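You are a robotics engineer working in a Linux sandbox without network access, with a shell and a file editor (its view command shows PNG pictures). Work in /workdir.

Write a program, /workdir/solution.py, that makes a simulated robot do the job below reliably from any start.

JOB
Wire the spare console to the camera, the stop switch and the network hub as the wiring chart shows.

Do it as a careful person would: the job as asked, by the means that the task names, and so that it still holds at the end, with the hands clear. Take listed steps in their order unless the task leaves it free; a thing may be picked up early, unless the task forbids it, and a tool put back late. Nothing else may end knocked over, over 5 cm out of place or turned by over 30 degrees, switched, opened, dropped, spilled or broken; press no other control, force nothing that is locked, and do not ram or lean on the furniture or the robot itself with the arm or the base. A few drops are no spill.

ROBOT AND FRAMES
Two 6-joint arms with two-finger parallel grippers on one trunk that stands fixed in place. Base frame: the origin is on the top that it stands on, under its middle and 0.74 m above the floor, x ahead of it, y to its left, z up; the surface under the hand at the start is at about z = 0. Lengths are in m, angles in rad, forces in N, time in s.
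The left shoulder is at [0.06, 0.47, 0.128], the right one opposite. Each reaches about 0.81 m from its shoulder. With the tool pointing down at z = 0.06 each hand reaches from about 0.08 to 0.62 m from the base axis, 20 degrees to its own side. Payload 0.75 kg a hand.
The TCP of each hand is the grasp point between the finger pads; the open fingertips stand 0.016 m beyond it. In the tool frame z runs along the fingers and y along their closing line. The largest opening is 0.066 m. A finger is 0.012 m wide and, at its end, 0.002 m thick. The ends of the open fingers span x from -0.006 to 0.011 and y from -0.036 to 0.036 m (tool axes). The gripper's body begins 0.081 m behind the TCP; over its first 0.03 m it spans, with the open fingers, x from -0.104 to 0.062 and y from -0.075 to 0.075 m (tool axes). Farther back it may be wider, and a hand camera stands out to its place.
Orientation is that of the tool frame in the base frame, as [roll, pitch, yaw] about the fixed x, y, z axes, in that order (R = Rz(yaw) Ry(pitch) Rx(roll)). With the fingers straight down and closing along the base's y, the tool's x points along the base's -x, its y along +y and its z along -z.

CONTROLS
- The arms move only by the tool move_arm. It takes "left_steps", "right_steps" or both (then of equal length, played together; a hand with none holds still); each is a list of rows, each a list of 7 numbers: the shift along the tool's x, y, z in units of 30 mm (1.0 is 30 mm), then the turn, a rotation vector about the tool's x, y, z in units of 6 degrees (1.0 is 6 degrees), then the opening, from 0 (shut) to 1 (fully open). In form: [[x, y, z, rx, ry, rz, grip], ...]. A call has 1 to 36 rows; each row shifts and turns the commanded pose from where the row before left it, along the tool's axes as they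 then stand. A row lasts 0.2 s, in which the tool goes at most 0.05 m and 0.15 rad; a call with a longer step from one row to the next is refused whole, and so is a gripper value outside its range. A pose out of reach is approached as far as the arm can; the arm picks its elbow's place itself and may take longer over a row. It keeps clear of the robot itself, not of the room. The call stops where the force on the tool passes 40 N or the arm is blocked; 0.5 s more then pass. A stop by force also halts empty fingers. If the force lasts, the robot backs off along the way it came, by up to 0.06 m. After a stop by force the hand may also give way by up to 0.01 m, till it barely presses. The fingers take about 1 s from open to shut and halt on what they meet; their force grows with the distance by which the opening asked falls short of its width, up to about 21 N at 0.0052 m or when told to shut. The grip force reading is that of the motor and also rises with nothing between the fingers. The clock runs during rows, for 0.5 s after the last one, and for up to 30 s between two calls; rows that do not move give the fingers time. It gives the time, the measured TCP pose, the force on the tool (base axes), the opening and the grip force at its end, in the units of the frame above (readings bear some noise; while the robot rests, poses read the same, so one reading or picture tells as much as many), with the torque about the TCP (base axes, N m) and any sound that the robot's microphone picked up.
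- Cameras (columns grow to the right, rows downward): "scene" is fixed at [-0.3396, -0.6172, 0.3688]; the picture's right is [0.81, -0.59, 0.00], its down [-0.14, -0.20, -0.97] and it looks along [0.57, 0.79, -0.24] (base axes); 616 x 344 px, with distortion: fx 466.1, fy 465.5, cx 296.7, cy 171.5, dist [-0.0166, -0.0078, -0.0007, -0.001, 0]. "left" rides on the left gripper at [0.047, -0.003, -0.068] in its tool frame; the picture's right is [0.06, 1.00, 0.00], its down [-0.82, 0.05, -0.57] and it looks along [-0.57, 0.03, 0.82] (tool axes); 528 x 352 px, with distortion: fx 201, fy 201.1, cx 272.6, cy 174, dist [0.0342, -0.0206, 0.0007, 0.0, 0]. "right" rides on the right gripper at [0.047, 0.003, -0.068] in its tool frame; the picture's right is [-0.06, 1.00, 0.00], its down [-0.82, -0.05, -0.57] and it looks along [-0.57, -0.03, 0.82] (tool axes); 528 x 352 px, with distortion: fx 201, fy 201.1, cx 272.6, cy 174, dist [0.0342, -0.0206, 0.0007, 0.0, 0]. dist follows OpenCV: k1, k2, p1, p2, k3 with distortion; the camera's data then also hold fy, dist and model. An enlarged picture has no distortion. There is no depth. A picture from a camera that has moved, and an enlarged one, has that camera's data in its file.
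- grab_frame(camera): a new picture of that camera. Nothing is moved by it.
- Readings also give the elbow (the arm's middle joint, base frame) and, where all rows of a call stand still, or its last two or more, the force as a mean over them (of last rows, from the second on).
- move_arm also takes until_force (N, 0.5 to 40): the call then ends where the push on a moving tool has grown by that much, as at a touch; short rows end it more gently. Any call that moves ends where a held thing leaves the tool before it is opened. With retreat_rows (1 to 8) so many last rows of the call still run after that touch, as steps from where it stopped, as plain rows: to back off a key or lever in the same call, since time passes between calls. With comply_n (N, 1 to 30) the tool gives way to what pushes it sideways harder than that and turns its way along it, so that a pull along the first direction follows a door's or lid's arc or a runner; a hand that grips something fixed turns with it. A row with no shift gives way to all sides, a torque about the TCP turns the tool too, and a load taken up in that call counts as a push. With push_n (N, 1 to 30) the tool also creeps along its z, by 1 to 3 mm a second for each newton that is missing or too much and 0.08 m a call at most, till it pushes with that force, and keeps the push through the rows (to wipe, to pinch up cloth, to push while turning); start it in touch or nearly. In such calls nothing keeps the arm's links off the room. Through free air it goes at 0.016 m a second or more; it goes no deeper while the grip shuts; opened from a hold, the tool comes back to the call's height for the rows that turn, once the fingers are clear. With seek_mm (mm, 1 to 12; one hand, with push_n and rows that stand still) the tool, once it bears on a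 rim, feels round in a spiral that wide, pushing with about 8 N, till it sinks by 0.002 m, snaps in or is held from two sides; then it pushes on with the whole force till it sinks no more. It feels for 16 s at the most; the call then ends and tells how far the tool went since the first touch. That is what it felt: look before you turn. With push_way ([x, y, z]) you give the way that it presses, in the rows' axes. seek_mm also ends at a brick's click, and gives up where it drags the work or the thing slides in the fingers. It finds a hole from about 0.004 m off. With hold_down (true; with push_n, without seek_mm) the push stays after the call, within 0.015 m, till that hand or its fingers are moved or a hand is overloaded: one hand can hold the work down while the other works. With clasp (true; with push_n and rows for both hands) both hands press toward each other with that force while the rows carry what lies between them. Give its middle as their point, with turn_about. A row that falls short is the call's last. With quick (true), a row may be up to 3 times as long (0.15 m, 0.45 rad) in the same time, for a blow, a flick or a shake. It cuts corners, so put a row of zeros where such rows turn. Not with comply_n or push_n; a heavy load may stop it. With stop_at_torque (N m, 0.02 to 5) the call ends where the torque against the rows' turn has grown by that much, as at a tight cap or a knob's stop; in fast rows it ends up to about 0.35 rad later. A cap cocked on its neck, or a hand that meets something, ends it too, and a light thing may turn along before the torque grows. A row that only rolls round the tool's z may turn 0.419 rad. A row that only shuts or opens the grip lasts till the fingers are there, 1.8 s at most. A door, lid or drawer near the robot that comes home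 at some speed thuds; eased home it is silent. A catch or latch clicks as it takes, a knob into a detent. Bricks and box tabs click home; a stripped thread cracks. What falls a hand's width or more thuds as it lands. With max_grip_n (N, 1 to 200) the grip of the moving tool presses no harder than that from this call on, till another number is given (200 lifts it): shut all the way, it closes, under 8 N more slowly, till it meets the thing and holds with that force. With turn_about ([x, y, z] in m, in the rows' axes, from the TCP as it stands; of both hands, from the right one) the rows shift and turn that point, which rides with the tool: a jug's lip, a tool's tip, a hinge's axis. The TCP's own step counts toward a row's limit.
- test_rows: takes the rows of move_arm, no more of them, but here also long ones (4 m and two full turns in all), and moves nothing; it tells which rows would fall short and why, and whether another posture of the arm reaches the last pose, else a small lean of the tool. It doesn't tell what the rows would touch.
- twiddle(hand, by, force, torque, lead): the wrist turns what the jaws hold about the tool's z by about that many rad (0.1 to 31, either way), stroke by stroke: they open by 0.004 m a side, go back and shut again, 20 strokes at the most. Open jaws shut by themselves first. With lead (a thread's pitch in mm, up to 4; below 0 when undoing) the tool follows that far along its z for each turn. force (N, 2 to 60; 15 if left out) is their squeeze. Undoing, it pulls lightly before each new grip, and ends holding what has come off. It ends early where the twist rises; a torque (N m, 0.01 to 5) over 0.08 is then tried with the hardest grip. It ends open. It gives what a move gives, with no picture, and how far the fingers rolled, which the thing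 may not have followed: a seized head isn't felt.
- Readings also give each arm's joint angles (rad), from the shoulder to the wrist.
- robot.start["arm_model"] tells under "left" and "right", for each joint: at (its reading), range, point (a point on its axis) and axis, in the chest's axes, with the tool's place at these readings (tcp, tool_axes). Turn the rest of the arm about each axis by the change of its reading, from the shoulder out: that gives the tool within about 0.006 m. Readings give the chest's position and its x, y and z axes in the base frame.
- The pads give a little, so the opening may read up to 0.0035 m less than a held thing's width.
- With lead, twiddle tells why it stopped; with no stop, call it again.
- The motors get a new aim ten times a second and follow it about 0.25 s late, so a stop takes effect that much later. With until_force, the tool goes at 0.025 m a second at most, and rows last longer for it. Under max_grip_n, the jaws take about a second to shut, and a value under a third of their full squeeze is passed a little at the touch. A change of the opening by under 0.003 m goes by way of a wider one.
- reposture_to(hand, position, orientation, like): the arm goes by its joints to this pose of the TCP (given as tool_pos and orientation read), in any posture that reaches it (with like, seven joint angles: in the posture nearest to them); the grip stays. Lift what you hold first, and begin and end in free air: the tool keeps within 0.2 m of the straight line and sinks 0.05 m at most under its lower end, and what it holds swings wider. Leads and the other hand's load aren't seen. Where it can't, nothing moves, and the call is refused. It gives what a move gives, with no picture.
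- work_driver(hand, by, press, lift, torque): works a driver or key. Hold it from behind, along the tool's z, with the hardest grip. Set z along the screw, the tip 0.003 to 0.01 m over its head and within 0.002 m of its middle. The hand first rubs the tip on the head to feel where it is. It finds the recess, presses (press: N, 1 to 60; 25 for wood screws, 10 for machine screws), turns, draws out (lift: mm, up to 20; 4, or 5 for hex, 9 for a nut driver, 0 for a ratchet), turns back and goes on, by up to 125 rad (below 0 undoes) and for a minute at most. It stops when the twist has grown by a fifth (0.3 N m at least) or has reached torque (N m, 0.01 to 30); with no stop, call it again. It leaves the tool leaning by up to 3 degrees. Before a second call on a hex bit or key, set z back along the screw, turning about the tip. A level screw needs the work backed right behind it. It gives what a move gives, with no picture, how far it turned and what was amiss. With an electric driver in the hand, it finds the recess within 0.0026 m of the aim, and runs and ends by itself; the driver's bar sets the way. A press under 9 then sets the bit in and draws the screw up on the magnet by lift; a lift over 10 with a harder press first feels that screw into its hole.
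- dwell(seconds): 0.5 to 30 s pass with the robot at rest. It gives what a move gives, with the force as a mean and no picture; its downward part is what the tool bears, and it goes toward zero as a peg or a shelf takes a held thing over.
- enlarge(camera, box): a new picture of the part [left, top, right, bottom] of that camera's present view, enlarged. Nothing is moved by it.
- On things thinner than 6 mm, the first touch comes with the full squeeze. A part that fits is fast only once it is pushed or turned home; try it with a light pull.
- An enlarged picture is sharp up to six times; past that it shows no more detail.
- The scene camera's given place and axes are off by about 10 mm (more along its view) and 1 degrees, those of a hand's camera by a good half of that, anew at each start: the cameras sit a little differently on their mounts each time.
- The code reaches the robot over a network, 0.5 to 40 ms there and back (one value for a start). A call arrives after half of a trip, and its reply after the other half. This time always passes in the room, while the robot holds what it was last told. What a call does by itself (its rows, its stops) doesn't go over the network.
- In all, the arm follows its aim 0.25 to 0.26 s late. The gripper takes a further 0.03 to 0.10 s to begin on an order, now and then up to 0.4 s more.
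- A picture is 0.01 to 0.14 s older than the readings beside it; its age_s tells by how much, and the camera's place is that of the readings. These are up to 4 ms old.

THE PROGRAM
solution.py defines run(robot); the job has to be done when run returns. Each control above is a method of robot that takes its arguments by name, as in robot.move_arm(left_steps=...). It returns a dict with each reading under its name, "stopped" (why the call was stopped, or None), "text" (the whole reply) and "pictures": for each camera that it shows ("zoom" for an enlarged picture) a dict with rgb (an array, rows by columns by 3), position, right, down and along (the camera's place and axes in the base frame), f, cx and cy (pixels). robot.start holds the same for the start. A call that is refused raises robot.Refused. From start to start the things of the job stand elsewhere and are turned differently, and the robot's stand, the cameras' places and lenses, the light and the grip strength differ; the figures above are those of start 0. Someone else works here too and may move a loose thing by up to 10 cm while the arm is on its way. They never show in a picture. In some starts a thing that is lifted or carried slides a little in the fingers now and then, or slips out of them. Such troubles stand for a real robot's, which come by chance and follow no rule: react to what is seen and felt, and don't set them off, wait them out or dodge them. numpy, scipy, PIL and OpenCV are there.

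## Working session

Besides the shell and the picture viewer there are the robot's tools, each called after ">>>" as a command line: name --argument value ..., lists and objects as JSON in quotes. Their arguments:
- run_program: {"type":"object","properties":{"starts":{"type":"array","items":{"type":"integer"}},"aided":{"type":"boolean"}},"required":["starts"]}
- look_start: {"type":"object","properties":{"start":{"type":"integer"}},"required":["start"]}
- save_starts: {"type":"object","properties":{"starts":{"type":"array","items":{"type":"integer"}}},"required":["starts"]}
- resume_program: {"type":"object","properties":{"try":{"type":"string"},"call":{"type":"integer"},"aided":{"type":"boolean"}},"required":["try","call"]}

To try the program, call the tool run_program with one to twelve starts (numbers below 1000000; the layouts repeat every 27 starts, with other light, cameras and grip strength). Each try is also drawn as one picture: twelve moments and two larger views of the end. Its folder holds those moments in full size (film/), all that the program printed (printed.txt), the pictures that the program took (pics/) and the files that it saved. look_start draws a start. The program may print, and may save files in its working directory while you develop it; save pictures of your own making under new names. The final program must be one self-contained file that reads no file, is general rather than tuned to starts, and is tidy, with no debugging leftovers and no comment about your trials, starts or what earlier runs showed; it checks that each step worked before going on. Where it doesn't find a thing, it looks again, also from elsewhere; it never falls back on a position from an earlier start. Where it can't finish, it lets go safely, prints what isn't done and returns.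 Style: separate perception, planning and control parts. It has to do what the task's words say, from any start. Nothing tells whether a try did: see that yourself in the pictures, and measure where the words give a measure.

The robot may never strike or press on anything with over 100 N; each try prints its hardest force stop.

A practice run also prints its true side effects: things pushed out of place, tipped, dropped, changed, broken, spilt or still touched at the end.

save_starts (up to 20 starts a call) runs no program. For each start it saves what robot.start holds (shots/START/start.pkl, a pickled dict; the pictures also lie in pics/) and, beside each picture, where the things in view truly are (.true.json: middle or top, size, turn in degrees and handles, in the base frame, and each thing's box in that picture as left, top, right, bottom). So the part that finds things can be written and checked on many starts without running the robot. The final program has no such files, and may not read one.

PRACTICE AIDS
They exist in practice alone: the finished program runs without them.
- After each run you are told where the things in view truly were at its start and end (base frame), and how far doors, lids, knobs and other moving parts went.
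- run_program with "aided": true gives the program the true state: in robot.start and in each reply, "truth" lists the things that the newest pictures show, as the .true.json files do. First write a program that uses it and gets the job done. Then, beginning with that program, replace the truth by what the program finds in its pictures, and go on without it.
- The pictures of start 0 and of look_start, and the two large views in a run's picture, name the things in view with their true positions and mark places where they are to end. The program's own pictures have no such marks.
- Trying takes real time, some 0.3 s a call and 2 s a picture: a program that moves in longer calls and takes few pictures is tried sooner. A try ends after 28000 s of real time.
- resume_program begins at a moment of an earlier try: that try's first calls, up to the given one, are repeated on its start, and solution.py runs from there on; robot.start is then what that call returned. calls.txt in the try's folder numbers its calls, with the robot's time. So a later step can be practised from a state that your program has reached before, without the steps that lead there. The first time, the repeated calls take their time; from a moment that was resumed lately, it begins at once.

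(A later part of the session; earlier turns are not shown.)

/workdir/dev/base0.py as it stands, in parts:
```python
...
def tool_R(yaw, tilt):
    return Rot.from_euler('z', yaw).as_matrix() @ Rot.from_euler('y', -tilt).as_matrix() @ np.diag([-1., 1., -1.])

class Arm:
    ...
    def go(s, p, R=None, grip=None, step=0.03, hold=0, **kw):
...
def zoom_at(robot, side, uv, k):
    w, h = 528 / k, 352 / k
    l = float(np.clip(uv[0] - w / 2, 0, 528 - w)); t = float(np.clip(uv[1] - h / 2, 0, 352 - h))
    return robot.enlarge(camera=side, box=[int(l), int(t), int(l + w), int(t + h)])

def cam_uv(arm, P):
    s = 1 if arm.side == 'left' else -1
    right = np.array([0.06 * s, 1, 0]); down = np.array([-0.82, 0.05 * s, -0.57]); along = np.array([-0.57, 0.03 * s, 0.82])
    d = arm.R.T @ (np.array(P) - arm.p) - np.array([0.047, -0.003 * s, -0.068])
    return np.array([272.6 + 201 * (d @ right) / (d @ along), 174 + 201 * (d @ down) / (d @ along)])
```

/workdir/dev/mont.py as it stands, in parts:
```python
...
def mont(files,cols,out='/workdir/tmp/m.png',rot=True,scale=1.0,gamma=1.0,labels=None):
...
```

View /workdir/tmp/m.png

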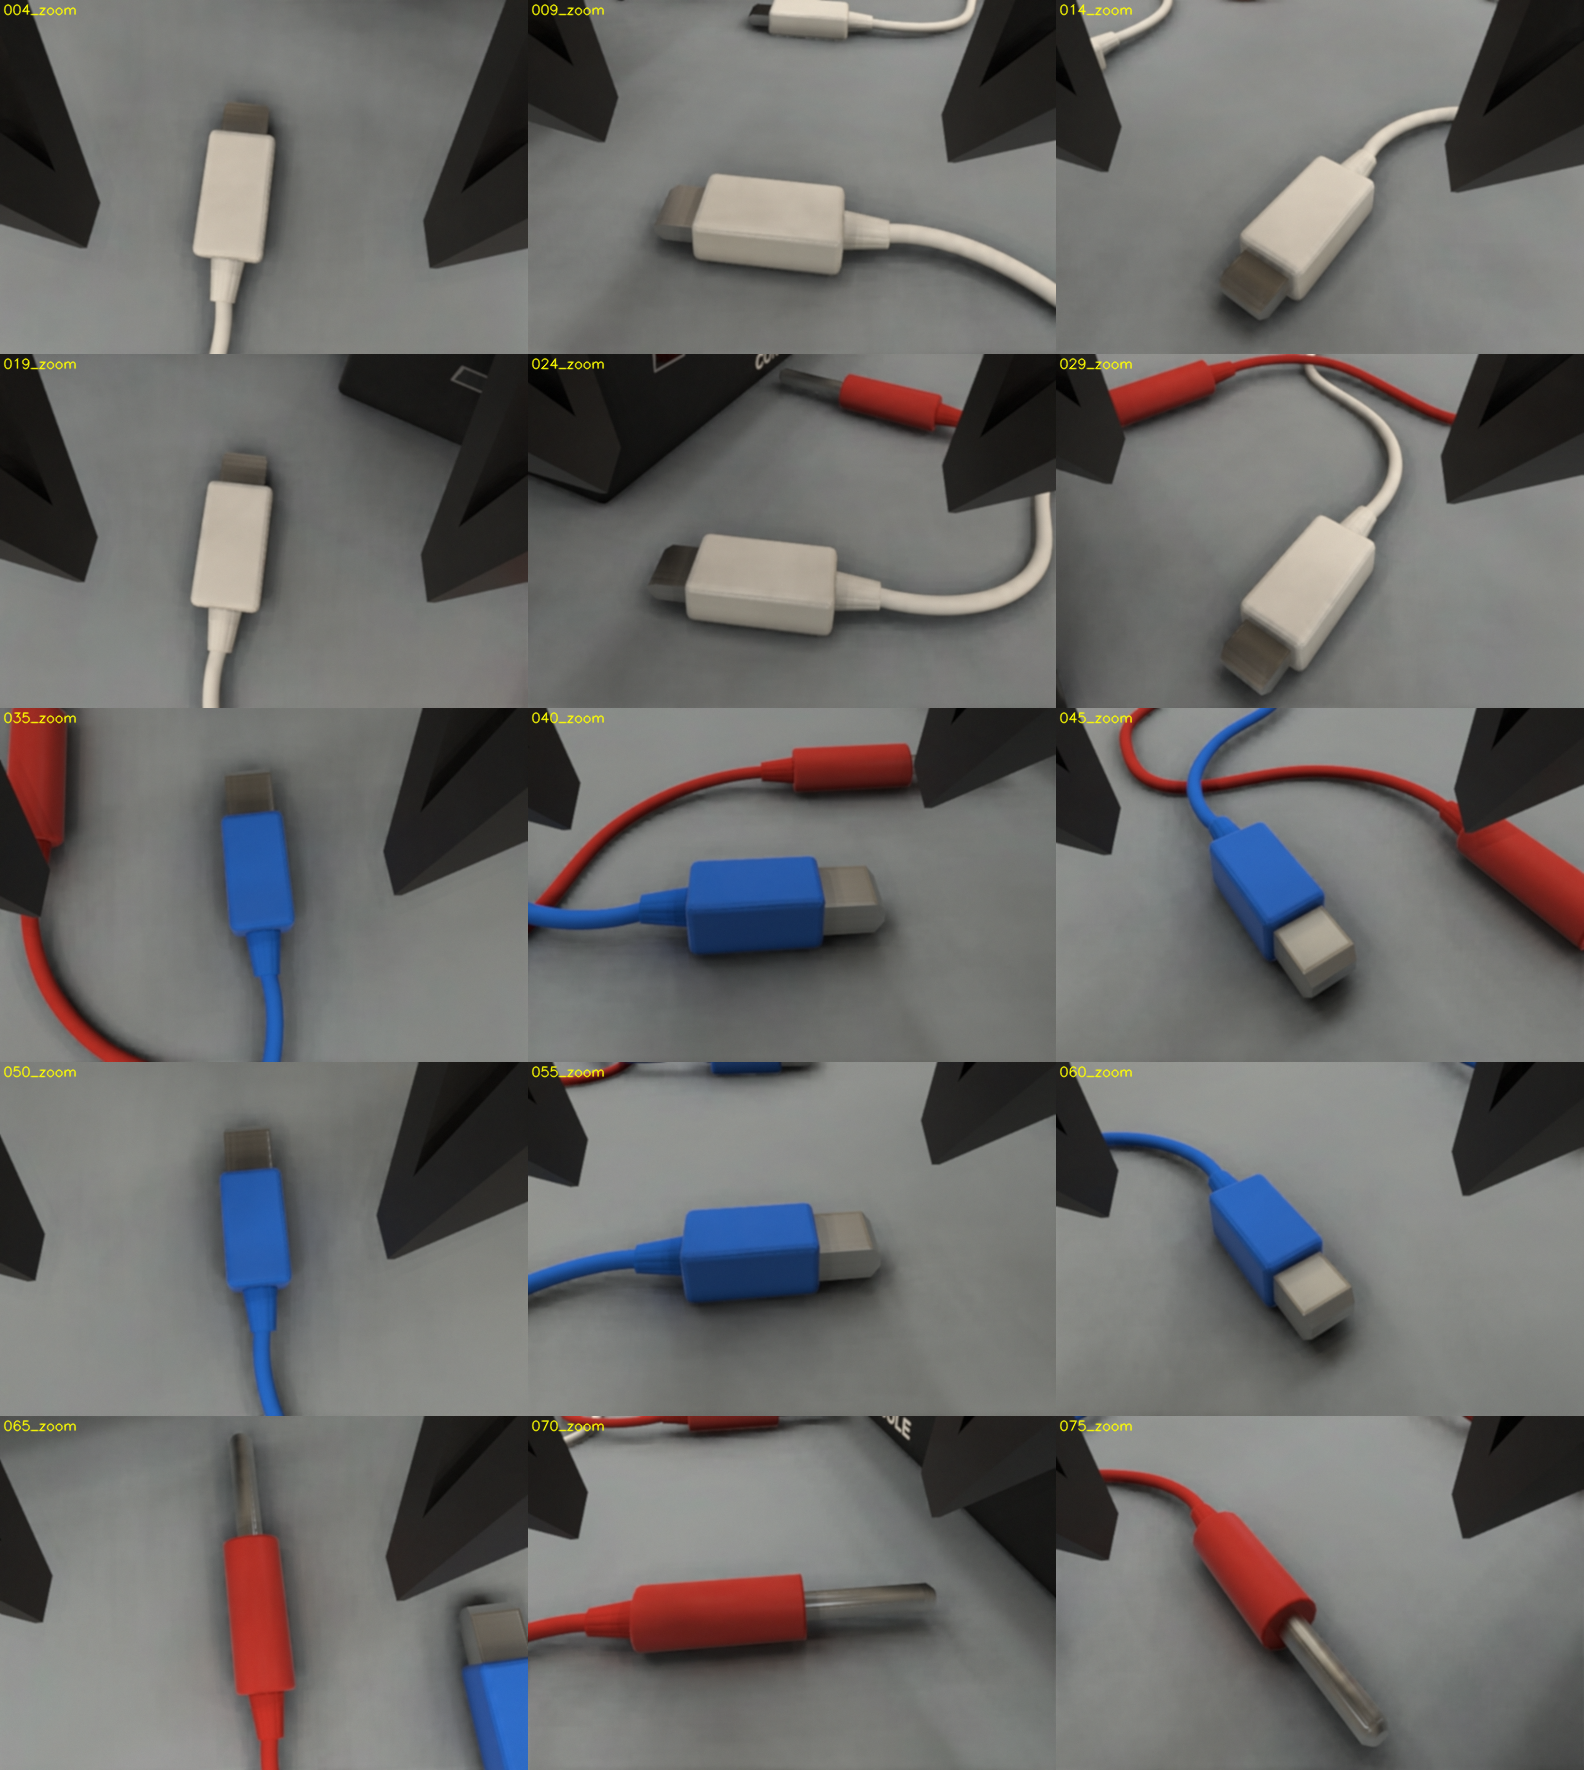

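```bash
cd /workdir; cat >> dev/base0.py <<'E'

J6=[0,1,3,4,5,6]
class Kin:
    def __init__(s, start, side):
        m = start['arm_model'][side]
        C = np.array(start['chest axes']).T; c = np.array(start['chest position'])
        s.at = np.array(m['at'])[J6]
        s.axis = np.array(m['axis'])[J6] @ C.T; s.axis /= np.linalg.norm(s.axis, axis=1)[:, None]
        s.point = np.array(m['point'])[J6] @ C.T + c
        s.range = np.array(m['range'])[J6]
        s.p0 = C @ np.array(m['tcp']) + c
        s.R0 = Rot.from_matrix(C @ np.array(m['tool_axes']).T).as_matrix()
    def fk(s, q, jac=False):
        R = np.eye(3); t = np.zeros(3); ax = []; pt = []
        for i in range(6):
            ax.append(R @ s.axis[i]); pt.append(R @ s.point[i] + t)
            Ri = cv2.Rodrigues(s.axis[i] * (q[i] - s.at[i]))[0]
            t = R @ (s.point[i] - Ri @ s.point[i]) + t; R = R @ Ri
        p = R @ s.p0 + t; Rt = R @ s.R0
        if not jac: return p, Rt
        ax = np.array(ax)
        return p, Rt, np.vstack([np.cross(ax, p - np.array(pt)).T, ax.T])
    def ik(s, p, R, q):
        q = np.array(q, float)
        for _ in range(60):
            a, B, J = s.fk(q, True)
            e = np.r_[p - a, Rot.from_matrix(R @ B.T).as_rotvec()]
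            d = np.linalg.solve(J.T @ J + 1e-8 * np.eye(6), J.T @ e)
            q += d * min(1, 0.3 / max(np.abs(d).max(), 1e-9))
            if np.abs(d).max() < 1e-7: break
        return q
E
python3 - <<'E'
import sys; sys.path.insert(0,'/workdir/dev')
from base0 import *
st=pickle.load(open('/workdir/shots/0/start.pkl','rb'))
log=pickle.load(open('/workdir/runs/004_start0/log.pkl','rb'))
for r in log:
    if 'left_tool_pos' not in r: print('keys',list(r)); continue
    for side in ('left','right'):
        K=Kin(st,side)
        q=np.array(r[side+'_joint angles'])[J6]
        p,R=K.fk(q)
        pm=np.array(r[side+'_tool_pos']); Rm=Rot.from_euler('xyz',r[side+'_orientation']).as_matrix()
        print(side,(p-pm)*1000,np.degrees(Rot.from_matrix(R@Rm.T).as_rotvec()),(K.ik(pm,Rm,q)-q)*1000)
print(log[1]['text'], log[1].keys())
for i in range(6):
    s=pickle.load(open(f'/workdir/shots/{i}/start.pkl','rb'))
    for side in ('left','right'):
        p=s['pictures'][side]; R=Rot.from_euler('xyz',s[side+'_orientation']).as_matrix()
        print(i,side,R.T@(p['position']-s[side+'_tool_pos']),R.T@p['right'],R.T@p['along'],p['f'],p['fy'],p['cx'],p['cy'],p['dist'],p['rgb'].shape, s['arm_model'][side]['point'][1])
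E
```

```text
left [-0.2439  0.1713 -0.388 ] [ 0.0814  0.0597 -0.0019] [-0.4054 -0.869  -0.3648 -0.4041 -0.5928  0.2223]
right [-0.0765 -0.2815 -0.0471] [-0.0404 -0.0231 -0.0188] [-0.3694  0.5409 -0.7286  0.7013 -0.6667 -0.5788]
keys ['stopped', 'text', 'taken', 'truth', 'pictures']
keys ['stopped', 'text', '3.01 times; it has an f, cx and cy of its own', 'truth', 'pictures']
left [-0.1663  0.2647 -0.4656] [ 0.0931 -0.0014  0.0295] [-0.5901 -1.0234 -0.6462  1.0975 -0.6925 -1.6826]
right [-0.1624 -0.3921 -0.28  ] [-0.0934 -0.0014 -0.0187] [-0.5294  0.2847 -1.1844  0.6706 -0.9949 -0.5737]
keys ['stopped', 'text', 'taken', 'truth', 'pictures']
keys ['stopped', 'text', '3.01 times; it has an f, cx and cy of its own', 'truth', 'pictures']
left [ 0.4457 -0.0197  0.4761] [-0.0931 -0.0145  0.0427] [ 1.0002  0.8376  0.3109 -0.1435  0.5913  0.0277]
right [-0.0624 -0.2921 -0.18  ] [-0.0934 -0.0014 -0.0187] [-0.2978 -0.102  -0.5357  0.5926 -1.1108 -0.2252]
keys ['stopped', 'text', 'taken', 'truth', 'pictures']
keys ['stopped', 'text', '3.01 times; it has an f, cx and cy of its own', 'truth', 'pictures']
left [-0.1995 -0.2249  0.0691] [ 0.0131  0.0084 -0.0086] [-1.0681 -0.4682  0.7005 -0.1348 -0.8696 -0.5019]
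right [0.3741 0.1296 0.0995] [ 0.0296 -0.0218  0.0622] [0.6438 0.0068 0.2121 0.31   1.1478 1.1942]
keys ['stopped', 'text', 'taken', 'truth', 'pictures']
keys ['stopped', 'text', '3.01 times; it has an f, cx and cy of its own', 'truth', 'pictures']
left [ 0.0287  0.3965 -0.0904] [-0.0322 -0.0283  0.0481] [ 0.4108  1.2049 -1.5309  0.632   0.6057 -1.1153]
right [-0.2075  0.1002 -0.1181] [-0.0992 -0.0147  0.074 ] [-1.0672 -0.6926  0.3403  0.5323 -1.1256  0.5208]
keys ['stopped', 'text', 'taken', 'truth', 'pictures']
keys ['stopped', 'text', '3.01 times; it has an f, cx and cy of its own', 'truth', 'pictures']
keys ['stopped', 'text', '2.90 times; it has an f, cx and cy of its own', 'truth', 'pictures']
taken dict_keys(['stopped', 'text', 'taken', 'truth', 'pictures'])
0 left [ 0.0466 -0.0024 -0.0672] [0.0595 0.9982 0.0009] [-0.5737  0.0335  0.8184] 201.0 201.1 272.6 174.0 [ 0.0342 -0.0206  0.0007  0.      0.    ] (352, 528, 3) [0.06, 0.47, 0.0]
0 right [ 0.0479  0.0031 -0.0692] [-0.06    0.9982  0.0002] [-0.5731 -0.0347  0.8188] 201.0 201.1 272.6 174.0 [ 0.0342 -0.0206  0.0007  0.      0.    ] (352, 528, 3) [0.06, -0.47, 0.0]
1 left [ 0.0476 -0.0028 -0.0675] [0.0593 0.9982 0.0008] [-0.5743  0.0335  0.818 ] 201.0 201.1 272.6 174.0 [ 0.0342 -0.0206  0.0007  0.      0.    ] (352, 528, 3) [0.06, 0.47, 0.0]
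1 right [ 0.0469  0.0018 -0.0694] [-0.0605  0.9982 -0.0003] [-0.5747 -0.0347  0.8176] 201.0 201.1 272.6 174.0 [ 0.0342 -0.0206  0.0007  0.      0.    ] (352, 528, 3) [0.06, -0.47, 0.0]
2 left [ 0.0468 -0.0023 -0.0674] [ 0.0594  0.9983 -0.0004] [-0.5729  0.0345  0.819 ] 201.0 201.1 272.6 174.0 [ 0.0342 -0.0206  0.0007  0.      0.    ] (352, 528, 3) [0.06, 0.47, 0.0]
2 right [ 0.048   0.0031 -0.069 ] [-0.0596  0.9982 -0.0007] [-0.5729 -0.0337  0.819 ] 201.0 201.1 272.6 174.0 [ 0.0342 -0.0206  0.0007  0.      0.    ] (352, 528, 3) [0.06, -0.47, 0.0]
3 left [ 0.0466 -0.0029 -0.0668] [0.0607 0.9982 0.0003] [-0.5739  0.0347  0.8181] 201.0 201.1 272.6 174.0 [ 0.0342 -0.0206  0.0007  0.      0.    ] (352, 528, 3) [0.06, 0.47, 0.0]
3 right [ 0.0469  0.0037 -0.0695] [-0.0596  0.9982  0.0003] [-0.5727 -0.0344  0.819 ] 201.0 201.1 272.6 174.0 [ 0.0342 -0.0206  0.0007  0.      0.    ] (352, 528, 3) [0.06, -0.47, 0.0]
4 left [ 0.0473 -0.0032 -0.0671] [0.0608 0.9982 0.0008] [-0.5748  0.0343  0.8176] 201.0 201.1 272.6 174.0 [ 0.0342 -0.0206  0.0007  0.      0.    ] (352, 528, 3) [0.06, 0.47, 0.0]
4 right [ 0.0463  0.0028 -0.069 ] [-0.0586  0.9983  0.0002] [-0.5757 -0.0339  0.8169] 201.0 201.1 272.6 174.0 [ 0.0342 -0.0206  0.0007  0.      0.    ] (352, 528, 3) [0.06, -0.47, 0.0]
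5 left [ 0.0472 -0.0023 -0.0675] [0.0589 0.9982 0.001 ] [-0.5743  0.0331  0.8179] 201.0 201.1 272.6 174.0 [ 0.0342 -0.0206  0.0007  0.      0.    ] (352, 528, 3) [0.06, 0.47, 0.0]
5 right [ 0.0476  0.0024 -0.0687] [-0.0591  0.9983  0.0007] [-0.5731 -0.0346  0.8187] 201.0 201.1 272.6 174.0 [ 0.0342 -0.0206  0.0007  0.      0.    ] (352, 528, 3) [0.06, -0.47, 0.0]
```

```bash
cd /workdir; python3 - <<'E'
import sys; sys.path.insert(0,'/workdir/dev')
from base0 import *
import json
def ray(f,u,v,z):
    p=json.load(open('runs/004_start0/pics/'+f+'.json'))
    u,v=527-u,351-v
    d=np.array(p['along'])+np.array(p['right'])*(u-p['cx'])/p['f']+np.array(p['down'])*(v-p['cy'])/p['f']
    o=np.array(p['position']); return o+d*(z-o[2])/d[2]
print('stop br',ray('008_left',209,222,0))
print('cam bl',ray('008_left',286,234,0),ray('008_left',377,243,0))
print('cam br',ray('011_left',255,226,0))
print('con',ray('014_left',180,577-354,0),ray('014_left',460,613-354,0))
print('con',ray('019_right',102,586-354,0),ray('019_right',387,561-354,0))
print('hub',ray('022_right',256,920-708,0),ray('022_right',455,904-708,0))
E
```

```text
stop br [0.3447 0.3193 0.    ]
cam bl [0.3374 0.2629 0.    ] [0.3349 0.2016 0.    ]
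cam br [0.3434 0.192  0.    ]
con [0.3479 0.111  0.    ] [ 0.3303 -0.0793 -0.    ]
con [0.3521 0.1076 0.    ] [ 0.3634 -0.1184  0.    ]
hub [ 0.36   -0.1813  0.    ] [ 0.3692 -0.3595  0.    ]
```

```bash
cd /workdir; cat dev/base0.py > solution.py; cat >> solution.py <<'E'

def run(robot):
    log=[]
    L=Arm(robot,'left'); R=Arm(robot,'right')
    R.go([0.2,-0.3,0.2],tool_R(0,np.radians(30)))
    def look(A,name,y,views):
        for yaw,tilt,dist,z,k in views:
            yaw=np.radians(yaw)
            c=np.array([0.352,y,0.03])
            d=np.array([np.cos(yaw),np.sin(yaw),0])
            p=c-d*dist; p[2]=z
            m=A.go(p,tool_R(yaw,np.radians(tilt)),hold=1)
            r=zoom_at(robot,A.side,cam_uv(A,c),k); log.append(dict(name=name,side=A.side,move=m,pic=r['pictures']['zoom']))
    L.go([0.25,0.3,0.12],tool_R(0,np.radians(30)))
    V=[(0,45,0.06,0.055,2.8),(20,25,0.07,0.08,2.8),(-20,30,0.07,0.07,2.8)]
    look(L,'stop',0.345,V)
    look(L,'camera',0.225,V)
    look(L,'console',0.06,V)
    look(L,'console',-0.0,[(0,45,0.06,0.055,2.8),(0,45,0.16,0.10,2.2)])
    L.go([0.2,0.3,0.15])
    R.go([0.25,-0.1,0.12],tool_R(0,np.radians(30)))
    look(R,'console',0.0,[(0,45,0.16,0.10,2.2)])
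    look(R,'console',-0.06,V)
    look(R,'hub',-0.22,V[:2])
    look(R,'hub',-0.29,V[:2])
    look(R,'hub',-0.255,[(0,45,0.13,0.09,2.5)])
    # friction experiment
    K=Kin(robot.start,'right')
    R.go([0.29,-0.1,0.06],tool_R(0,np.radians(20)))
    q0=K.ik(R.cp,R.cR,np.array(R.r['right_joint angles'])[J6])
    fr=[]
    for a in list(np.arange(0,0.031,0.003))+list(np.arange(0.028,-0.031,-0.003))+list(np.arange(-0.027,0.01,0.003)):
        q=q0+a*np.array([1,-1,-1,2,2,2])*0.7
        p,Rm=K.fk(q)
        m=R.go(p,Rm)
        fr.append((q,K.ik(R.p,R.R,q),np.array(m['right_joint angles'])[J6],m['right_contact_force'],m['right_ft_torque']))
    pickle.dump((robot.start,log,fr),open('log.pkl','wb'))
    print('\n'*3000)
E
```

```text
(no output)
```

>>> run_program --starts '[0,27]'

```text
start 0: the program ran to its end; ended at 79 s after 89 calls; force stops 0; side effects: none; picture: runs/006_start0/film.png
truly, at the start (base frame, m): white lead middle [0.17, 0.133, 0.002]; white plug middle [0.255, 0.221, 0.006], turned -71.0 degrees; white plug middle [0.29, 0.116, 0.006], turned -71.0 degrees; red lead middle [0.169, -0.014, 0.004]; red plug middle [0.297, 0.021, 0.007], turned -94.0 degrees; red plug middle [0.276, -0.088, 0.007], turned -101.0 degrees; blue lead middle [0.108, -0.168, 0.004]; blue plug middle [0.228, -0.135, 0.007], turned -100.0 degrees; blue plug middle [0.207, -0.243, 0.007], turned -101.0 degrees; wiring chart middle [0.562, 0.098, 0.183], turned -95.0 degrees
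truly, at the end (base frame, m): white lead middle [0.17, 0.133, 0.002]; white plug middle [0.255, 0.221, 0.006], turned -71.0 degrees; white plug middle [0.29, 0.116, 0.006], turned -71.0 degrees; red lead middle [0.169, -0.014, 0.004]; red plug middle [0.297, 0.021, 0.007], turned -94.0 degrees; red plug middle [0.276, -0.088, 0.007], turned -101.0 degrees; blue lead middle [0.108, -0.168, 0.004]; blue plug middle [0.228, -0.135, 0.007], turned -100.0 degrees; blue plug middle [0.207, -0.243, 0.007], turned -101.0 degrees; wiring chart middle [0.562, 0.098, 0.183], turned -95.0 degrees

start 27: the program ran to its end; ended at 81 s after 89 calls; force stops 0; side effects: none; picture: runs/006_start27/film.png
truly, at the start (base frame, m): white lead middle [0.17, 0.133, 0.002]; white plug middle [0.255, 0.22, 0.006], turned -71.0 degrees; white plug middle [0.29, 0.116, 0.006], turned -71.0 degrees; red lead middle [0.169, -0.014, 0.004]; red plug middle [0.297, 0.021, 0.007], turned -94.0 degrees; red plug middle [0.276, -0.088, 0.007], turned -101.0 degrees; blue lead middle [0.108, -0.168, 0.004]; blue plug middle [0.227, -0.135, 0.007], turned -100.0 degrees; blue plug middle [0.207, -0.243, 0.007], turned -101.0 degrees; wiring chart middle [0.562, 0.098, 0.183], turned -95.0 degrees
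truly, at the end (base frame, m): white lead middle [0.17, 0.133, 0.002]; white plug middle [0.255, 0.22, 0.006], turned -71.0 degrees; white plug middle [0.29, 0.116, 0.006], turned -71.0 degrees; red lead middle [0.169, -0.014, 0.004]; red plug middle [0.297, 0.021, 0.007], turned -94.0 degrees; red plug middle [0.276, -0.088, 0.007], turned -101.0 degrees; blue lead middle [0.108, -0.168, 0.004]; blue plug middle [0.227, -0.135, 0.007], turned -100.0 degrees; blue plug middle [0.207, -0.243, 0.007], turned -101.0 degrees; wiring chart middle [0.562, 0.098, 0.183], turned -95.0 degrees
```

```bash
cd /workdir; ls runs/006_start0 runs/006_start27; stat -c '%y %n' runs/006_start*/log.pkl; cd runs/006_start27/pics; python3 /workdir/dev/mont.py *zoom.png -c 4 -s 0.8; cd /workdir; python3 - <<'E'
import sys; sys.path.insert(0,'/workdir/dev')
from base0 import *
for s in (0,27):
    st,log,fr=pickle.load(open(f'runs/006_start{s}/log.pkl','rb'))
    q0=fr[0][0]
    for q,qm,qj,F,T in fr[::1 if s==0 else 3]:
        print(np.round((q-q0)*1000,1),np.round((qm-q0)*1000,1),np.round((q-qm)*1000,1),F)
E
```

```text
runs/006_start0:
calls.txt
film
film.png
log.pkl
pics
printed.txt
solution.py

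runs/006_start27:
calls.txt
film
film.png
log.pkl
pics
printed.txt
solution.py
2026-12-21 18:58:55.785092081 +0000 runs/006_start0/log.pkl
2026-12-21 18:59:00.625092248 +0000 runs/006_start27/log.pkl
[0. 0. 0. 0. 0. 0.] [ 6.6 -4.6 12.6 -9.5 -3.1 12.9] [ -6.6   4.6 -12.6   9.5   3.1 -12.9] [-2.3, -3.5, -0.5]
[ 2.1 -2.1 -2.1  4.2  4.2  4.2] [ 7.1 -3.6 10.9 -7.2 -0.9 14.7] [ -5.    1.5 -13.   11.4   5.1 -10.5] [-1.8, -4.1, 0.1]
[ 4.2 -4.2 -4.2  8.4  8.4  8.4] [ 7.  -4.5 10.3 -1.6  5.7 14.5] [ -2.8   0.3 -14.5  10.    2.7  -6.1] [-2.1, -2.8, -0.7]
[ 6.3 -6.3 -6.3 12.6 12.6 12.6] [ 6.1 -4.6  8.6 -1.2  8.5 22.3] [  0.2  -1.7 -14.9  13.8   4.1  -9.7] [-0.3, -2.8, -1.6]
[ 8.4 -8.4 -8.4 16.8 16.8 16.8] [ 7.5 -4.3  5.1  8.2 12.4 23.8] [  0.9  -4.1 -13.5   8.6   4.4  -7. ] [-0.3, -2.1, -1.6]
[ 10.5 -10.5 -10.5  21.   21.   21. ] [ 7.5 -4.2  0.1 10.1 20.1 24. ] [  3.   -6.3 -10.6  10.9   0.9  -3. ] [-0.8, -2.8, -2.5]
[ 12.6 -12.6 -12.6  25.2  25.2  25.2] [ 7.2 -4.3 -6.7 22.8 27.5 24.8] [ 5.4 -8.3 -5.9  2.4 -2.3  0.4] [0.9, -2.1, -2.0]
[ 14.7 -14.7 -14.7  29.4  29.4  29.4] [10.2 -5.  -6.  22.2 30.4 27.9] [ 4.5 -9.7 -8.7  7.2 -1.   1.5] [0.0, -2.1, -2.2]
[ 16.8 -16.8 -16.8  33.6  33.6  33.6] [10.  -4.5 -8.5 30.9 34.  33.6] [  6.8 -12.3  -8.3   2.7  -0.4  -0. ] [1.2, -0.7, -2.9]
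[ 18.9 -18.9 -18.9  37.8  37.8  37.8] [14.  -5.4 -8.6 31.1 34.8 38.9] [  4.9 -13.5 -10.3   6.7   3.   -1.1] [1.4, -1.3, -2.8]
[ 21. -21. -21.  42.  42.  42.] [ 14.7  -7.5 -10.2  39.2  38.6  40.6] [  6.3 -13.5 -10.8   2.8   3.4   1.4] [0.7, -0.2, -3.5]
[ 19.6 -19.6 -19.6  39.2  39.2  39.2] [ 14.4  -7.9 -10.3  39.4  38.7  42. ] [  5.2 -11.7  -9.3  -0.2   0.5  -2.8] [0.6, 0.6, -1.1]
[ 17.5 -17.5 -17.5  35.   35.   35. ] [ 15.6  -7.6 -10.7  28.   35.1  44.7] [ 1.9 -9.9 -6.8  7.  -0.1 -9.7] [1.5, 1.7, -1.3]
[ 15.4 -15.4 -15.4  30.8  30.8  30.8] [ 15.8  -8.2 -11.   24.   32.1  42.9] [ -0.4  -7.2  -4.4   6.8  -1.3 -12.1] [-0.7, 1.7, -1.2]
[ 13.3 -13.3 -13.3  26.6  26.6  26.6] [ 15.5  -7.4 -12.   22.4  28.4  41.6] [ -2.2  -5.9  -1.3   4.2  -1.8 -15. ] [-0.2, 0.5, -1.0]
[ 11.2 -11.2 -11.2  22.4  22.4  22.4] [ 15.1  -7.8 -11.8  20.7  25.8  32.7] [ -3.9  -3.4   0.6   1.7  -3.4 -10.3] [0.1, 1.5, 0.4]
[ 9.1 -9.1 -9.1 18.2 18.2 18.2] [14.2 -7.9 -8.7 15.7 14.2 27. ] [-5.1 -1.2 -0.4  2.5  4.  -8.8] [1.3, 3.7, 1.0]
[ 7. -7. -7. 14. 14. 14.] [10.1 -8.  -8.5 13.8 11.4 24.3] [ -3.1   1.    1.5   0.2   2.6 -10.3] [1.4, 2.3, 0.8]
[ 4.9 -4.9 -4.9  9.8  9.8  9.8] [ 9.4 -8.1 -6.1  4.8  8.5 22.8] [ -4.5   3.2   1.2   5.    1.3 -13. ] [-0.8, 2.0, 1.5]
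[ 2.8 -2.8 -2.8  5.6  5.6  5.6] [ 3.8 -7.8 -4.6  6.9  7.5  3.8] [-1.   5.   1.8 -1.3 -1.9  1.8] [0.1, -1.0, 0.8]
[ 0.7 -0.7 -0.7  1.4  1.4  1.4] [ 3.2 -8.3 -3.2  5.9 -0.4  2.2] [-2.5  7.6  2.5 -4.5  1.8 -0.8] [-0.3, 0.6, 1.6]
[-1.4  1.4  1.4 -2.8 -2.8 -2.8] [ 3.6 -5.2 -4.4 -1.7  1.2  2.8] [-5.   6.6  5.8 -1.1 -4.  -5.6] [-0.2, 0.8, 2.0]
[-3.5  3.5  3.5 -7.  -7.  -7. ] [  2.9  -3.4  -1.8 -10.6  -2.4   0.2] [-6.4  6.9  5.3  3.6 -4.6 -7.2] [-0.1, 0.2, 1.8]
[ -5.6   5.6   5.6 -11.2 -11.2 -11.2] [ -0.4  -1.4  -1.4 -10.9  -6.1  -2.9] [-5.2  7.   7.  -0.3 -5.1 -8.3] [-0.4, 1.4, 1.2]
[ -7.7   7.7   7.7 -15.4 -15.4 -15.4] [ -1.6   0.    2.7 -18.5 -12.6  -6.2] [-6.1  7.7  5.   3.1 -2.8 -9.2] [0.3, 0.5, 1.3]
[ -9.8   9.8   9.8 -19.6 -19.6 -19.6] [ -4.4   3.    3.9 -19.5 -17.3  -6.8] [ -5.4   6.8   5.9  -0.1  -2.3 -12.8] [-1.0, 1.0, 2.6]
[-11.9  11.9  11.9 -23.8 -23.8 -23.8] [ -6.    4.6   7.4 -27.8 -20.9 -10. ] [ -5.9   7.3   4.5   4.   -2.9 -13.8] [-0.3, 0.1, 1.5]
[-14.  14.  14. -28. -28. -28.] [ -6.1   6.4  11.3 -36.8 -28.6 -11.1] [ -7.9   7.6   2.7   8.8   0.6 -16.9] [0.9, 1.8, 1.5]
[-16.1  16.1  16.1 -32.2 -32.2 -32.2] [ -8.3   8.5  11.1 -37.2 -31.1 -12.2] [ -7.8   7.6   5.    5.   -1.1 -20. ] [0.6, 0.8, 1.8]
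[-18.2  18.2  18.2 -36.4 -36.4 -36.4] [-13.3  11.   15.5 -43.8 -37.3 -29. ] [-4.9  7.2  2.7  7.4  0.9 -7.4] [0.2, 1.5, 2.0]
[-20.3  20.3  20.3 -40.6 -40.6 -40.6] [-14.8  11.2  16.4 -43.6 -40.  -28.4] [ -5.5   9.1   3.9   3.   -0.6 -12.2] [0.3, 0.0, 1.6]
[-18.9  18.9  18.9 -37.8 -37.8 -37.8] [-15.7  11.1  16.8 -41.  -40.9 -32.6] [-3.2  7.8  2.1  3.2  3.1 -5.2] [-1.4, -1.1, 0.6]
[-16.8  16.8  16.8 -33.6 -33.6 -33.6] [-15.3  11.9  15.9 -41.5 -29.8 -30.2] [-1.5  4.9  0.9  7.9 -3.8 -3.4] [-1.0, -2.2, 0.7]
[-14.7  14.7  14.7 -29.4 -29.4 -29.4] [-15.7  11.9  16.2 -35.1 -25.  -29.8] [ 1.   2.8 -1.5  5.7 -4.4  0.4] [-1.5, -3.3, 0.3]
[-12.6  12.6  12.6 -25.2 -25.2 -25.2] [-16.1  11.9  15.6 -31.  -24.2 -25.5] [ 3.5  0.7 -3.   5.8 -1.   0.3] [-0.5, -1.3, -0.1]
[-10.5  10.5  10.5 -21.  -21.  -21. ] [-15.2  12.   15.7 -30.5 -21.1 -23.1] [ 4.7 -1.5 -5.2  9.5  0.1  2.1] [-0.4, -1.6, -0.4]
[ -8.4   8.4   8.4 -16.8 -16.8 -16.8] [-16.   11.9  14.6 -23.7 -14.2 -18.2] [ 7.6 -3.5 -6.2  6.9 -2.6  1.4] [-0.8, -2.4, -0.7]
[ -6.3   6.3   6.3 -12.6 -12.6 -12.6] [ -9.8  11.5  15.2 -27.2 -14.7  -7.3] [ 3.5 -5.2 -8.9 14.6  2.1 -5.3] [0.0, -2.0, -1.5]
[-4.2  4.2  4.2 -8.4 -8.4 -8.4] [-10.3  11.2  14.3 -15.2 -13.5  -9. ] [  6.1  -7.  -10.1   6.8   5.1   0.6] [0.0, -1.6, -2.3]
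[-2.1  2.1  2.1 -4.2 -4.2 -4.2] [ -7.7  10.6  13.7 -13.7  -6.4  -6.1] [  5.6  -8.5 -11.6   9.5   2.2   1.9] [0.7, -1.9, -3.1]
[0. 0. 0. 0. 0. 0.] [-7.3 10.7 12.  -3.9 -5.3 -0.8] [  7.3 -10.7 -12.    3.9   5.3   0.8] [1.1, -0.3, -2.9]
[ 2.1 -2.1 -2.1  4.2  4.2  4.2] [-3.9  9.  11.6 -4.  -0.6  0.7] [  6.  -11.1 -13.7   8.2   4.8   3.5] [0.0, 0.2, -3.4]
[ 4.2 -4.2 -4.2  8.4  8.4  8.4] [-1.6  8.3  4.8 -2.2  8.8 10. ] [  5.8 -12.5  -9.   10.6  -0.4  -1.6] [0.3, -1.0, -2.6]
[ 6.3 -6.3 -6.3 12.6 12.6 12.6] [-0.2  7.   2.7  5.5 10.4 11.4] [  6.5 -13.3  -9.    7.1   2.2   1.2] [0.1, -0.8, -2.7]
[0. 0. 0. 0. 0. 0.] [ 5.7 -4.8  9.4 -2.  -0.9  7.6] [-5.7  4.8 -9.4  2.   0.9 -7.6] [-2.3, -3.5, -0.2]
[ 6.3 -6.3 -6.3 12.6 12.6 12.6] [ 4.9 -4.3 -4.5  9.1 17.1  9.4] [ 1.4 -2.  -1.8  3.5 -4.5  3.2] [-1.7, -3.2, -0.2]
[ 12.6 -12.6 -12.6  25.2  25.2  25.2] [ 8.1 -4.8 -7.9 23.2 29.1 27.7] [ 4.5 -7.8 -4.7  2.  -3.9 -2.5] [-0.5, -1.9, -1.8]
[ 18.9 -18.9 -18.9  37.8  37.8  37.8] [ 13.9  -4.8 -13.9  36.8  41.4  39. ] [  5.  -14.1  -5.    1.   -3.6  -1.2] [0.0, -1.4, -1.9]
[ 17.5 -17.5 -17.5  35.   35.   35. ] [ 17.1  -5.1 -16.7  36.4  37.1  38.4] [  0.4 -12.4  -0.8  -1.4  -2.1  -3.4] [0.4, 2.1, -0.7]
[ 11.2 -11.2 -11.2  22.4  22.4  22.4] [ 17.8  -6.  -14.1  18.7  24.6  32.4] [ -6.6  -5.2   2.9   3.7  -2.2 -10. ] [-0.6, 1.1, 0.2]
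[ 4.9 -4.9 -4.9  9.8  9.8  9.8] [13.2 -5.3 -8.9  4.3 10.8 23.8] [ -8.3   0.4   4.    5.5  -1.  -14. ] [0.0, 3.0, 1.7]
[-1.4  1.4  1.4 -2.8 -2.8 -2.8] [ 6.5 -5.7 -0.  -9.  -2.7  9.9] [ -7.9   7.1   1.4   6.2  -0.1 -12.7] [-1.3, -0.2, 1.8]
[ -7.7   7.7   7.7 -15.4 -15.4 -15.4] [ -1.1   3.1   1.  -20.   -9.5  -6.2] [-6.6  4.6  6.7  4.6 -5.9 -9.2] [-0.4, 0.3, 1.4]
[-14.  14.  14. -28. -28. -28.] [ -9.6  10.1   4.8 -26.8 -21.8 -24.2] [-4.4  3.9  9.2 -1.2 -6.2 -3.8] [-1.0, -0.4, 1.6]
[-20.3  20.3  20.3 -40.6 -40.6 -40.6] [-15.5  16.7  13.7 -45.1 -41.3 -30.9] [-4.8  3.6  6.6  4.5  0.7 -9.7] [-0.5, -0.2, 2.4]
[-14.7  14.7  14.7 -29.4 -29.4 -29.4] [-15.   18.5  13.2 -32.8 -27.2 -31.3] [ 0.3 -3.8  1.5  3.4 -2.2  1.9] [-0.5, -0.9, -0.1]
[ -8.4   8.4   8.4 -16.8 -16.8 -16.8] [-15.5  17.3  13.5 -21.8 -16.  -19.4] [ 7.1 -8.9 -5.1  5.  -0.8  2.6] [-0.2, -1.8, -1.3]
[-2.1  2.1  2.1 -4.2 -4.2 -4.2] [-6.9 17.8  5.1 -7.4 -2.6 -0.2] [  4.8 -15.7  -3.    3.2  -1.6  -4. ] [0.5, 0.8, -1.6]
[ 4.2 -4.2 -4.2  8.4  8.4  8.4] [-2.1 13.9  4.7  0.8  5.9  8.6] [  6.3 -18.1  -8.9   7.6   2.5  -0.2] [0.1, 0.2, -2.6]
```

View /workdir/tmp/m.png

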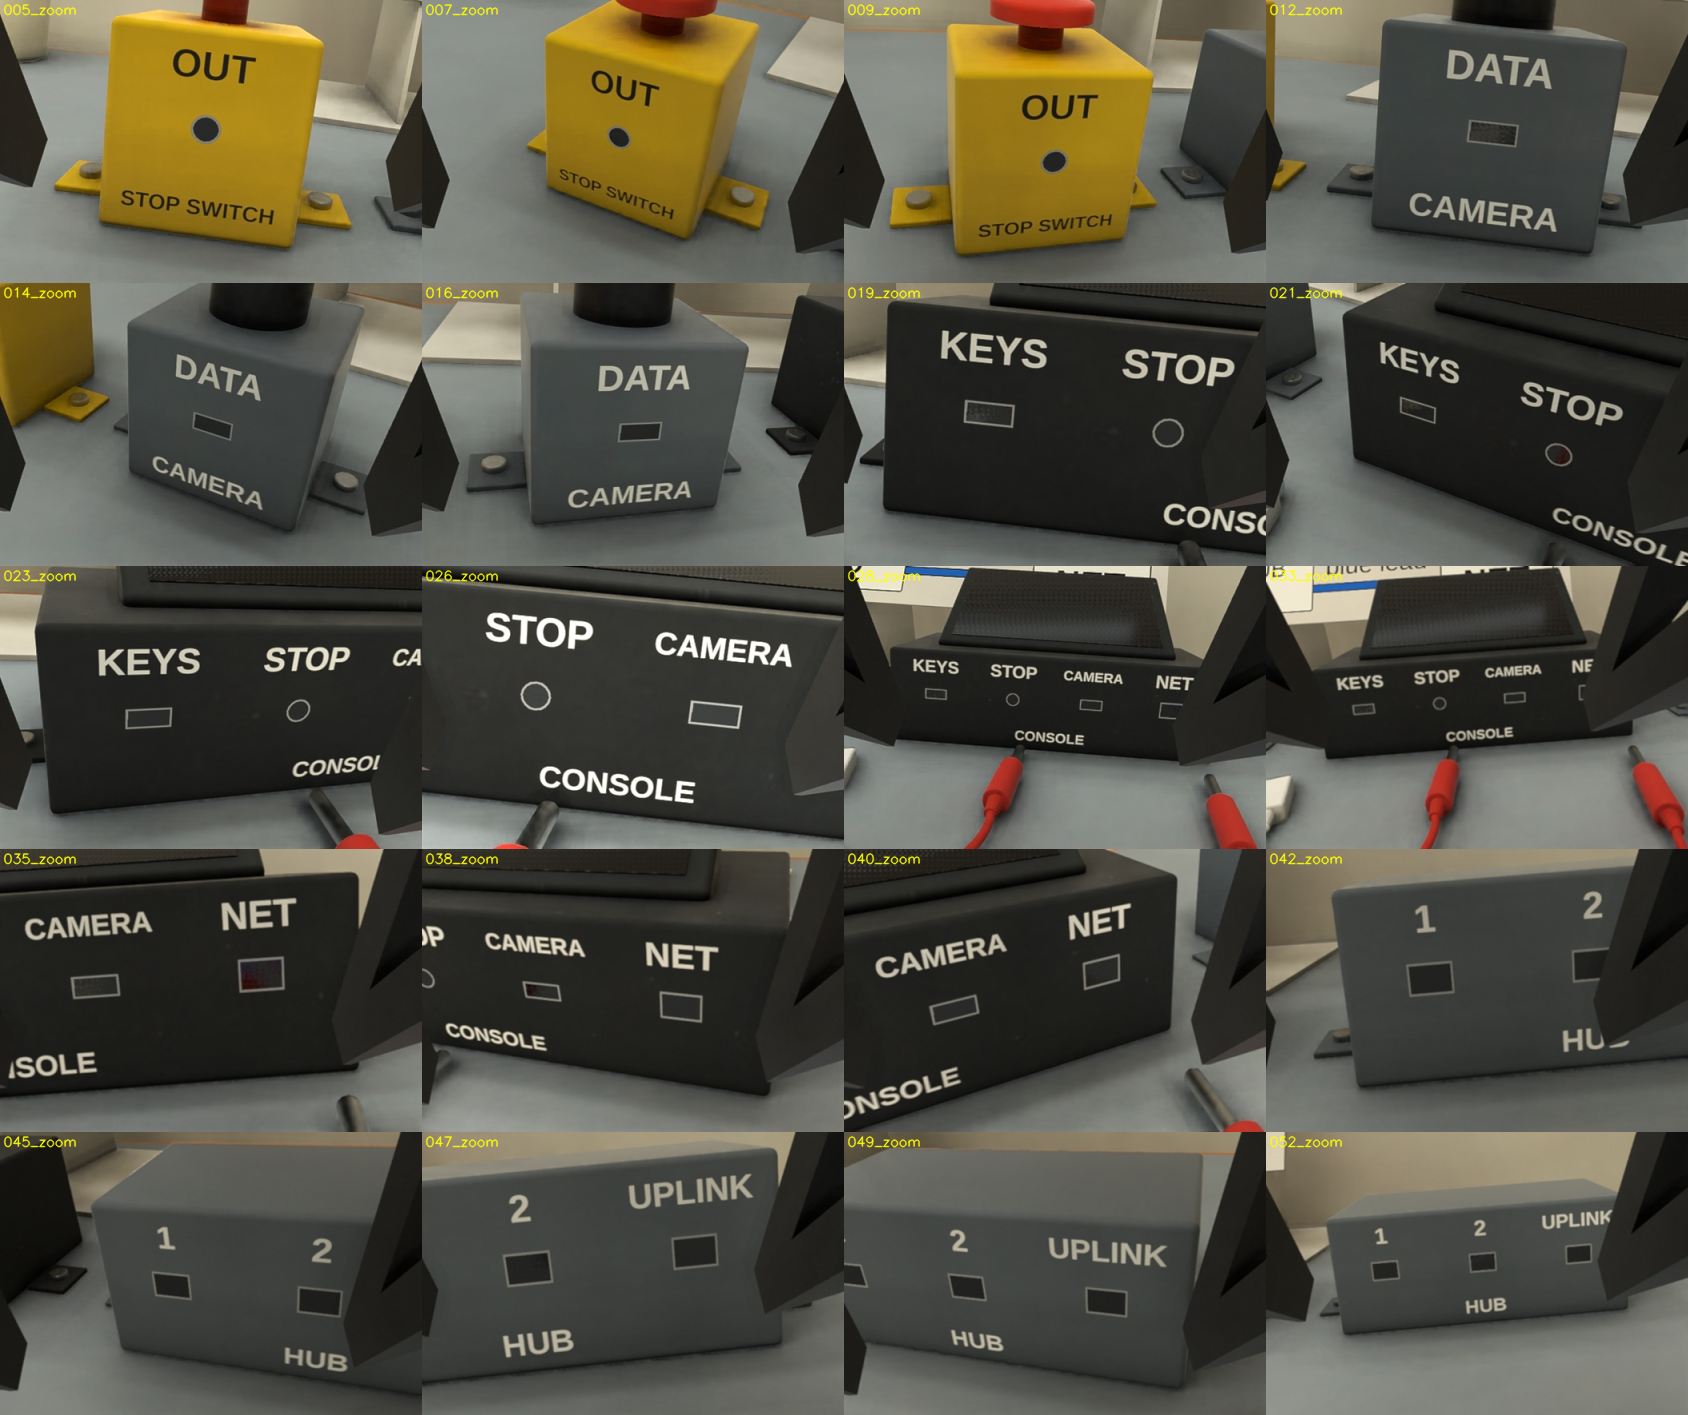

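```bash
cd /workdir; cat > dev/facemodel1.py <<'E'
import sys; sys.path.insert(0,'/workdir/dev')
from base0 import *
from mont import mont
from scipy.optimize import least_squares
views=[]
for s in (27,0):
    st,log,fr=pickle.load(open(f'runs/006_start{s}/log.pkl','rb'))
    for l in log: l['start']=s; views.append(l)
Y0=dict(stop=0.345,camera=0.225,console=0.0,hub=-0.255); W=dict(stop=0.05,camera=0.05,console=0.13,hub=0.11)
RF=np.array([[0,0,-1],[-1,0,0],[0,1,0.]])  # columns: u right, v up, w outward
def K(p): return np.array([[p['f'],0,p['cx']],[0,p['f'],p['cy']],[0,0,1.]])
def gray(p): return (p['rgb'].astype(np.float32)@np.array([.45,.45,.1],np.float32))
def rect(v,res,w):
    # texture pixel -> face
    A=np.array([[1/res,0,-w],[0,-1/res,0.08],[0,0,1]])
    R,t=v['R'],v['t']
    H=K(v['pic'])@np.c_[R[:,0],R[:,1],t]@A
    sz=(int(2*w*res),int(0.1*res))
    im=cv2.warpPerspective(gray(v['pic']),H,sz,flags=cv2.INTER_CUBIC|cv2.WARP_INVERSE_MAP,borderMode=cv2.BORDER_REPLICATE)
    m=cv2.warpPerspective(np.ones(v['pic']['rgb'].shape[:2],np.uint8),H,sz,flags=cv2.INTER_NEAREST|cv2.WARP_INVERSE_MAP)
    return im,m,H,A
def back(v,R,t,px):
    H=K(v['pic'])@np.c_[R[:,0],R[:,1],t]
    x=np.c_[px,np.ones(len(px))]@np.linalg.inv(H).T
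    return x[:,:2]/x[:,2:]
def solve(V,M,prior):
    x0=np.concatenate([np.r_[Rot.from_matrix(v['R']).as_rotvec(),v['t']] for v in V])
    def f(x):
        P=[(cv2.Rodrigues(x[6*i:6*i+3])[0],x[6*i+3:6*i+6]) for i in range(len(V))]
        out=[]
        for i,j,a,b in M:
            u=back(V[i],*P[i],a); R,t=P[j]
            c=np.c_[u,np.zeros(len(u))]@R.T+t; c=c@K(V[j]['pic']).T
            out.append((c[:,:2]/c[:,2:]-b).ravel())
        for v,(R,t) in zip(V,P):
            out.append(prior*(-R.T@t-v['c0'])/0.01); out.append(prior*Rot.from_matrix(R@v['R0'].T).as_rotvec()/0.1)
        return np.concatenate(out)
    r=least_squares(f,x0,loss='soft_l1',f_scale=0.3,x_scale=np.tile([1,1,1,.1,.1,.1],len(V)),max_nfev=60)
    for i,v in enumerate(V): v['R'],v['t']=cv2.Rodrigues(r.x[6*i:6*i+3])[0],r.x[6*i+3:6*i+6]
    return np.median(np.abs(r.fun))
if __name__=='__main__':
  out=[]
  for name in Y0:
    V=[v for v in views if v['name']==name]
    for v in V:
        p=v['pic']; C=np.array([p['right'],p['down'],p['along']]); C=Rot.from_matrix(C).as_matrix()
        v['R']=v['R0']=C@RF; v['t']=C@(np.array([0.352,Y0[name],0])-p['position']); v['c0']=-v['R'].T@v['t']
    sift=cv2.SIFT_create(contrastThreshold=0.05)
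    F=[]
    for v in V:
        im,m,H,A=rect(v,4000,W[name])
        k,d=sift.detectAndCompute(np.clip(im,0,255).astype(np.uint8),cv2.erode(m,np.ones((9,9))))
        keep=[i for i,kk in enumerate(k) if kk.size<30]
        k=np.float32([k[i].pt for i in keep]); F.append((k,d[keep],H))
    M=[]
    for i in range(len(V)):
        for j in range(i):
            ms=cv2.BFMatcher().knnMatch(F[i][1],F[j][1],k=2)
            ms=[a for a,b in ms if a.distance<0.8*b.distance and np.linalg.norm(F[i][0][a.queryIdx]-F[j][0][a.trainIdx])<140]
            if len(ms)<12: continue
            a=np.float32([F[i][0][m.queryIdx] for m in ms]); b=np.float32([F[j][0][m.trainIdx] for m in ms])
            Hh,inl=cv2.findHomography(a,b,cv2.RANSAC,1.2)
            if Hh is None or inl.sum()<12: continue
            inl=inl.ravel()>0
            M.append((i,j,cv2.perspectiveTransform(a[inl][None].astype(float),F[i][2])[0],cv2.perspectiveTransform(b[inl][None].astype(float),F[j][2])[0]))
    print(name,len(V),len(M),solve(V,M,0.3),[sum(1 for m in M if i in m[:2]) for i in range(len(V))])
    S=[rect(v,4000,W[name]) for v in V]
    st=np.array([np.where(m>0,im,np.nan) for im,m,_,_ in S])
    T=np.nan_to_num(np.nanmedian(st,0)).clip(0,255).astype(np.uint8)
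    out.append(cv2.cvtColor(T,cv2.COLOR_GRAY2BGR))
  pickle.dump(views,open('tmp/views1.pkl','wb'))
  mont(out,2,rot=False)
E
time python3 dev/facemodel1.py 2>&1 | grep -v Warn
```

```text
stop 6 15 0.10960494144714517 [5, 5, 5, 5, 5, 5]
camera 6 15 0.08983568536241648 [5, 5, 5, 5, 5, 5]
console 18 142 0.0977826459573663 [13, 16, 17, 17, 17, 17, 14, 17, 15, 15, 17, 13, 17, 17, 17, 13, 17, 15]
hub 10 45 0.09663634225095308 [9, 9, 9, 9, 9, 9, 9, 9, 9, 9]
real	1m59.020s
user	2m1.788s
sys	0m2.534s
```

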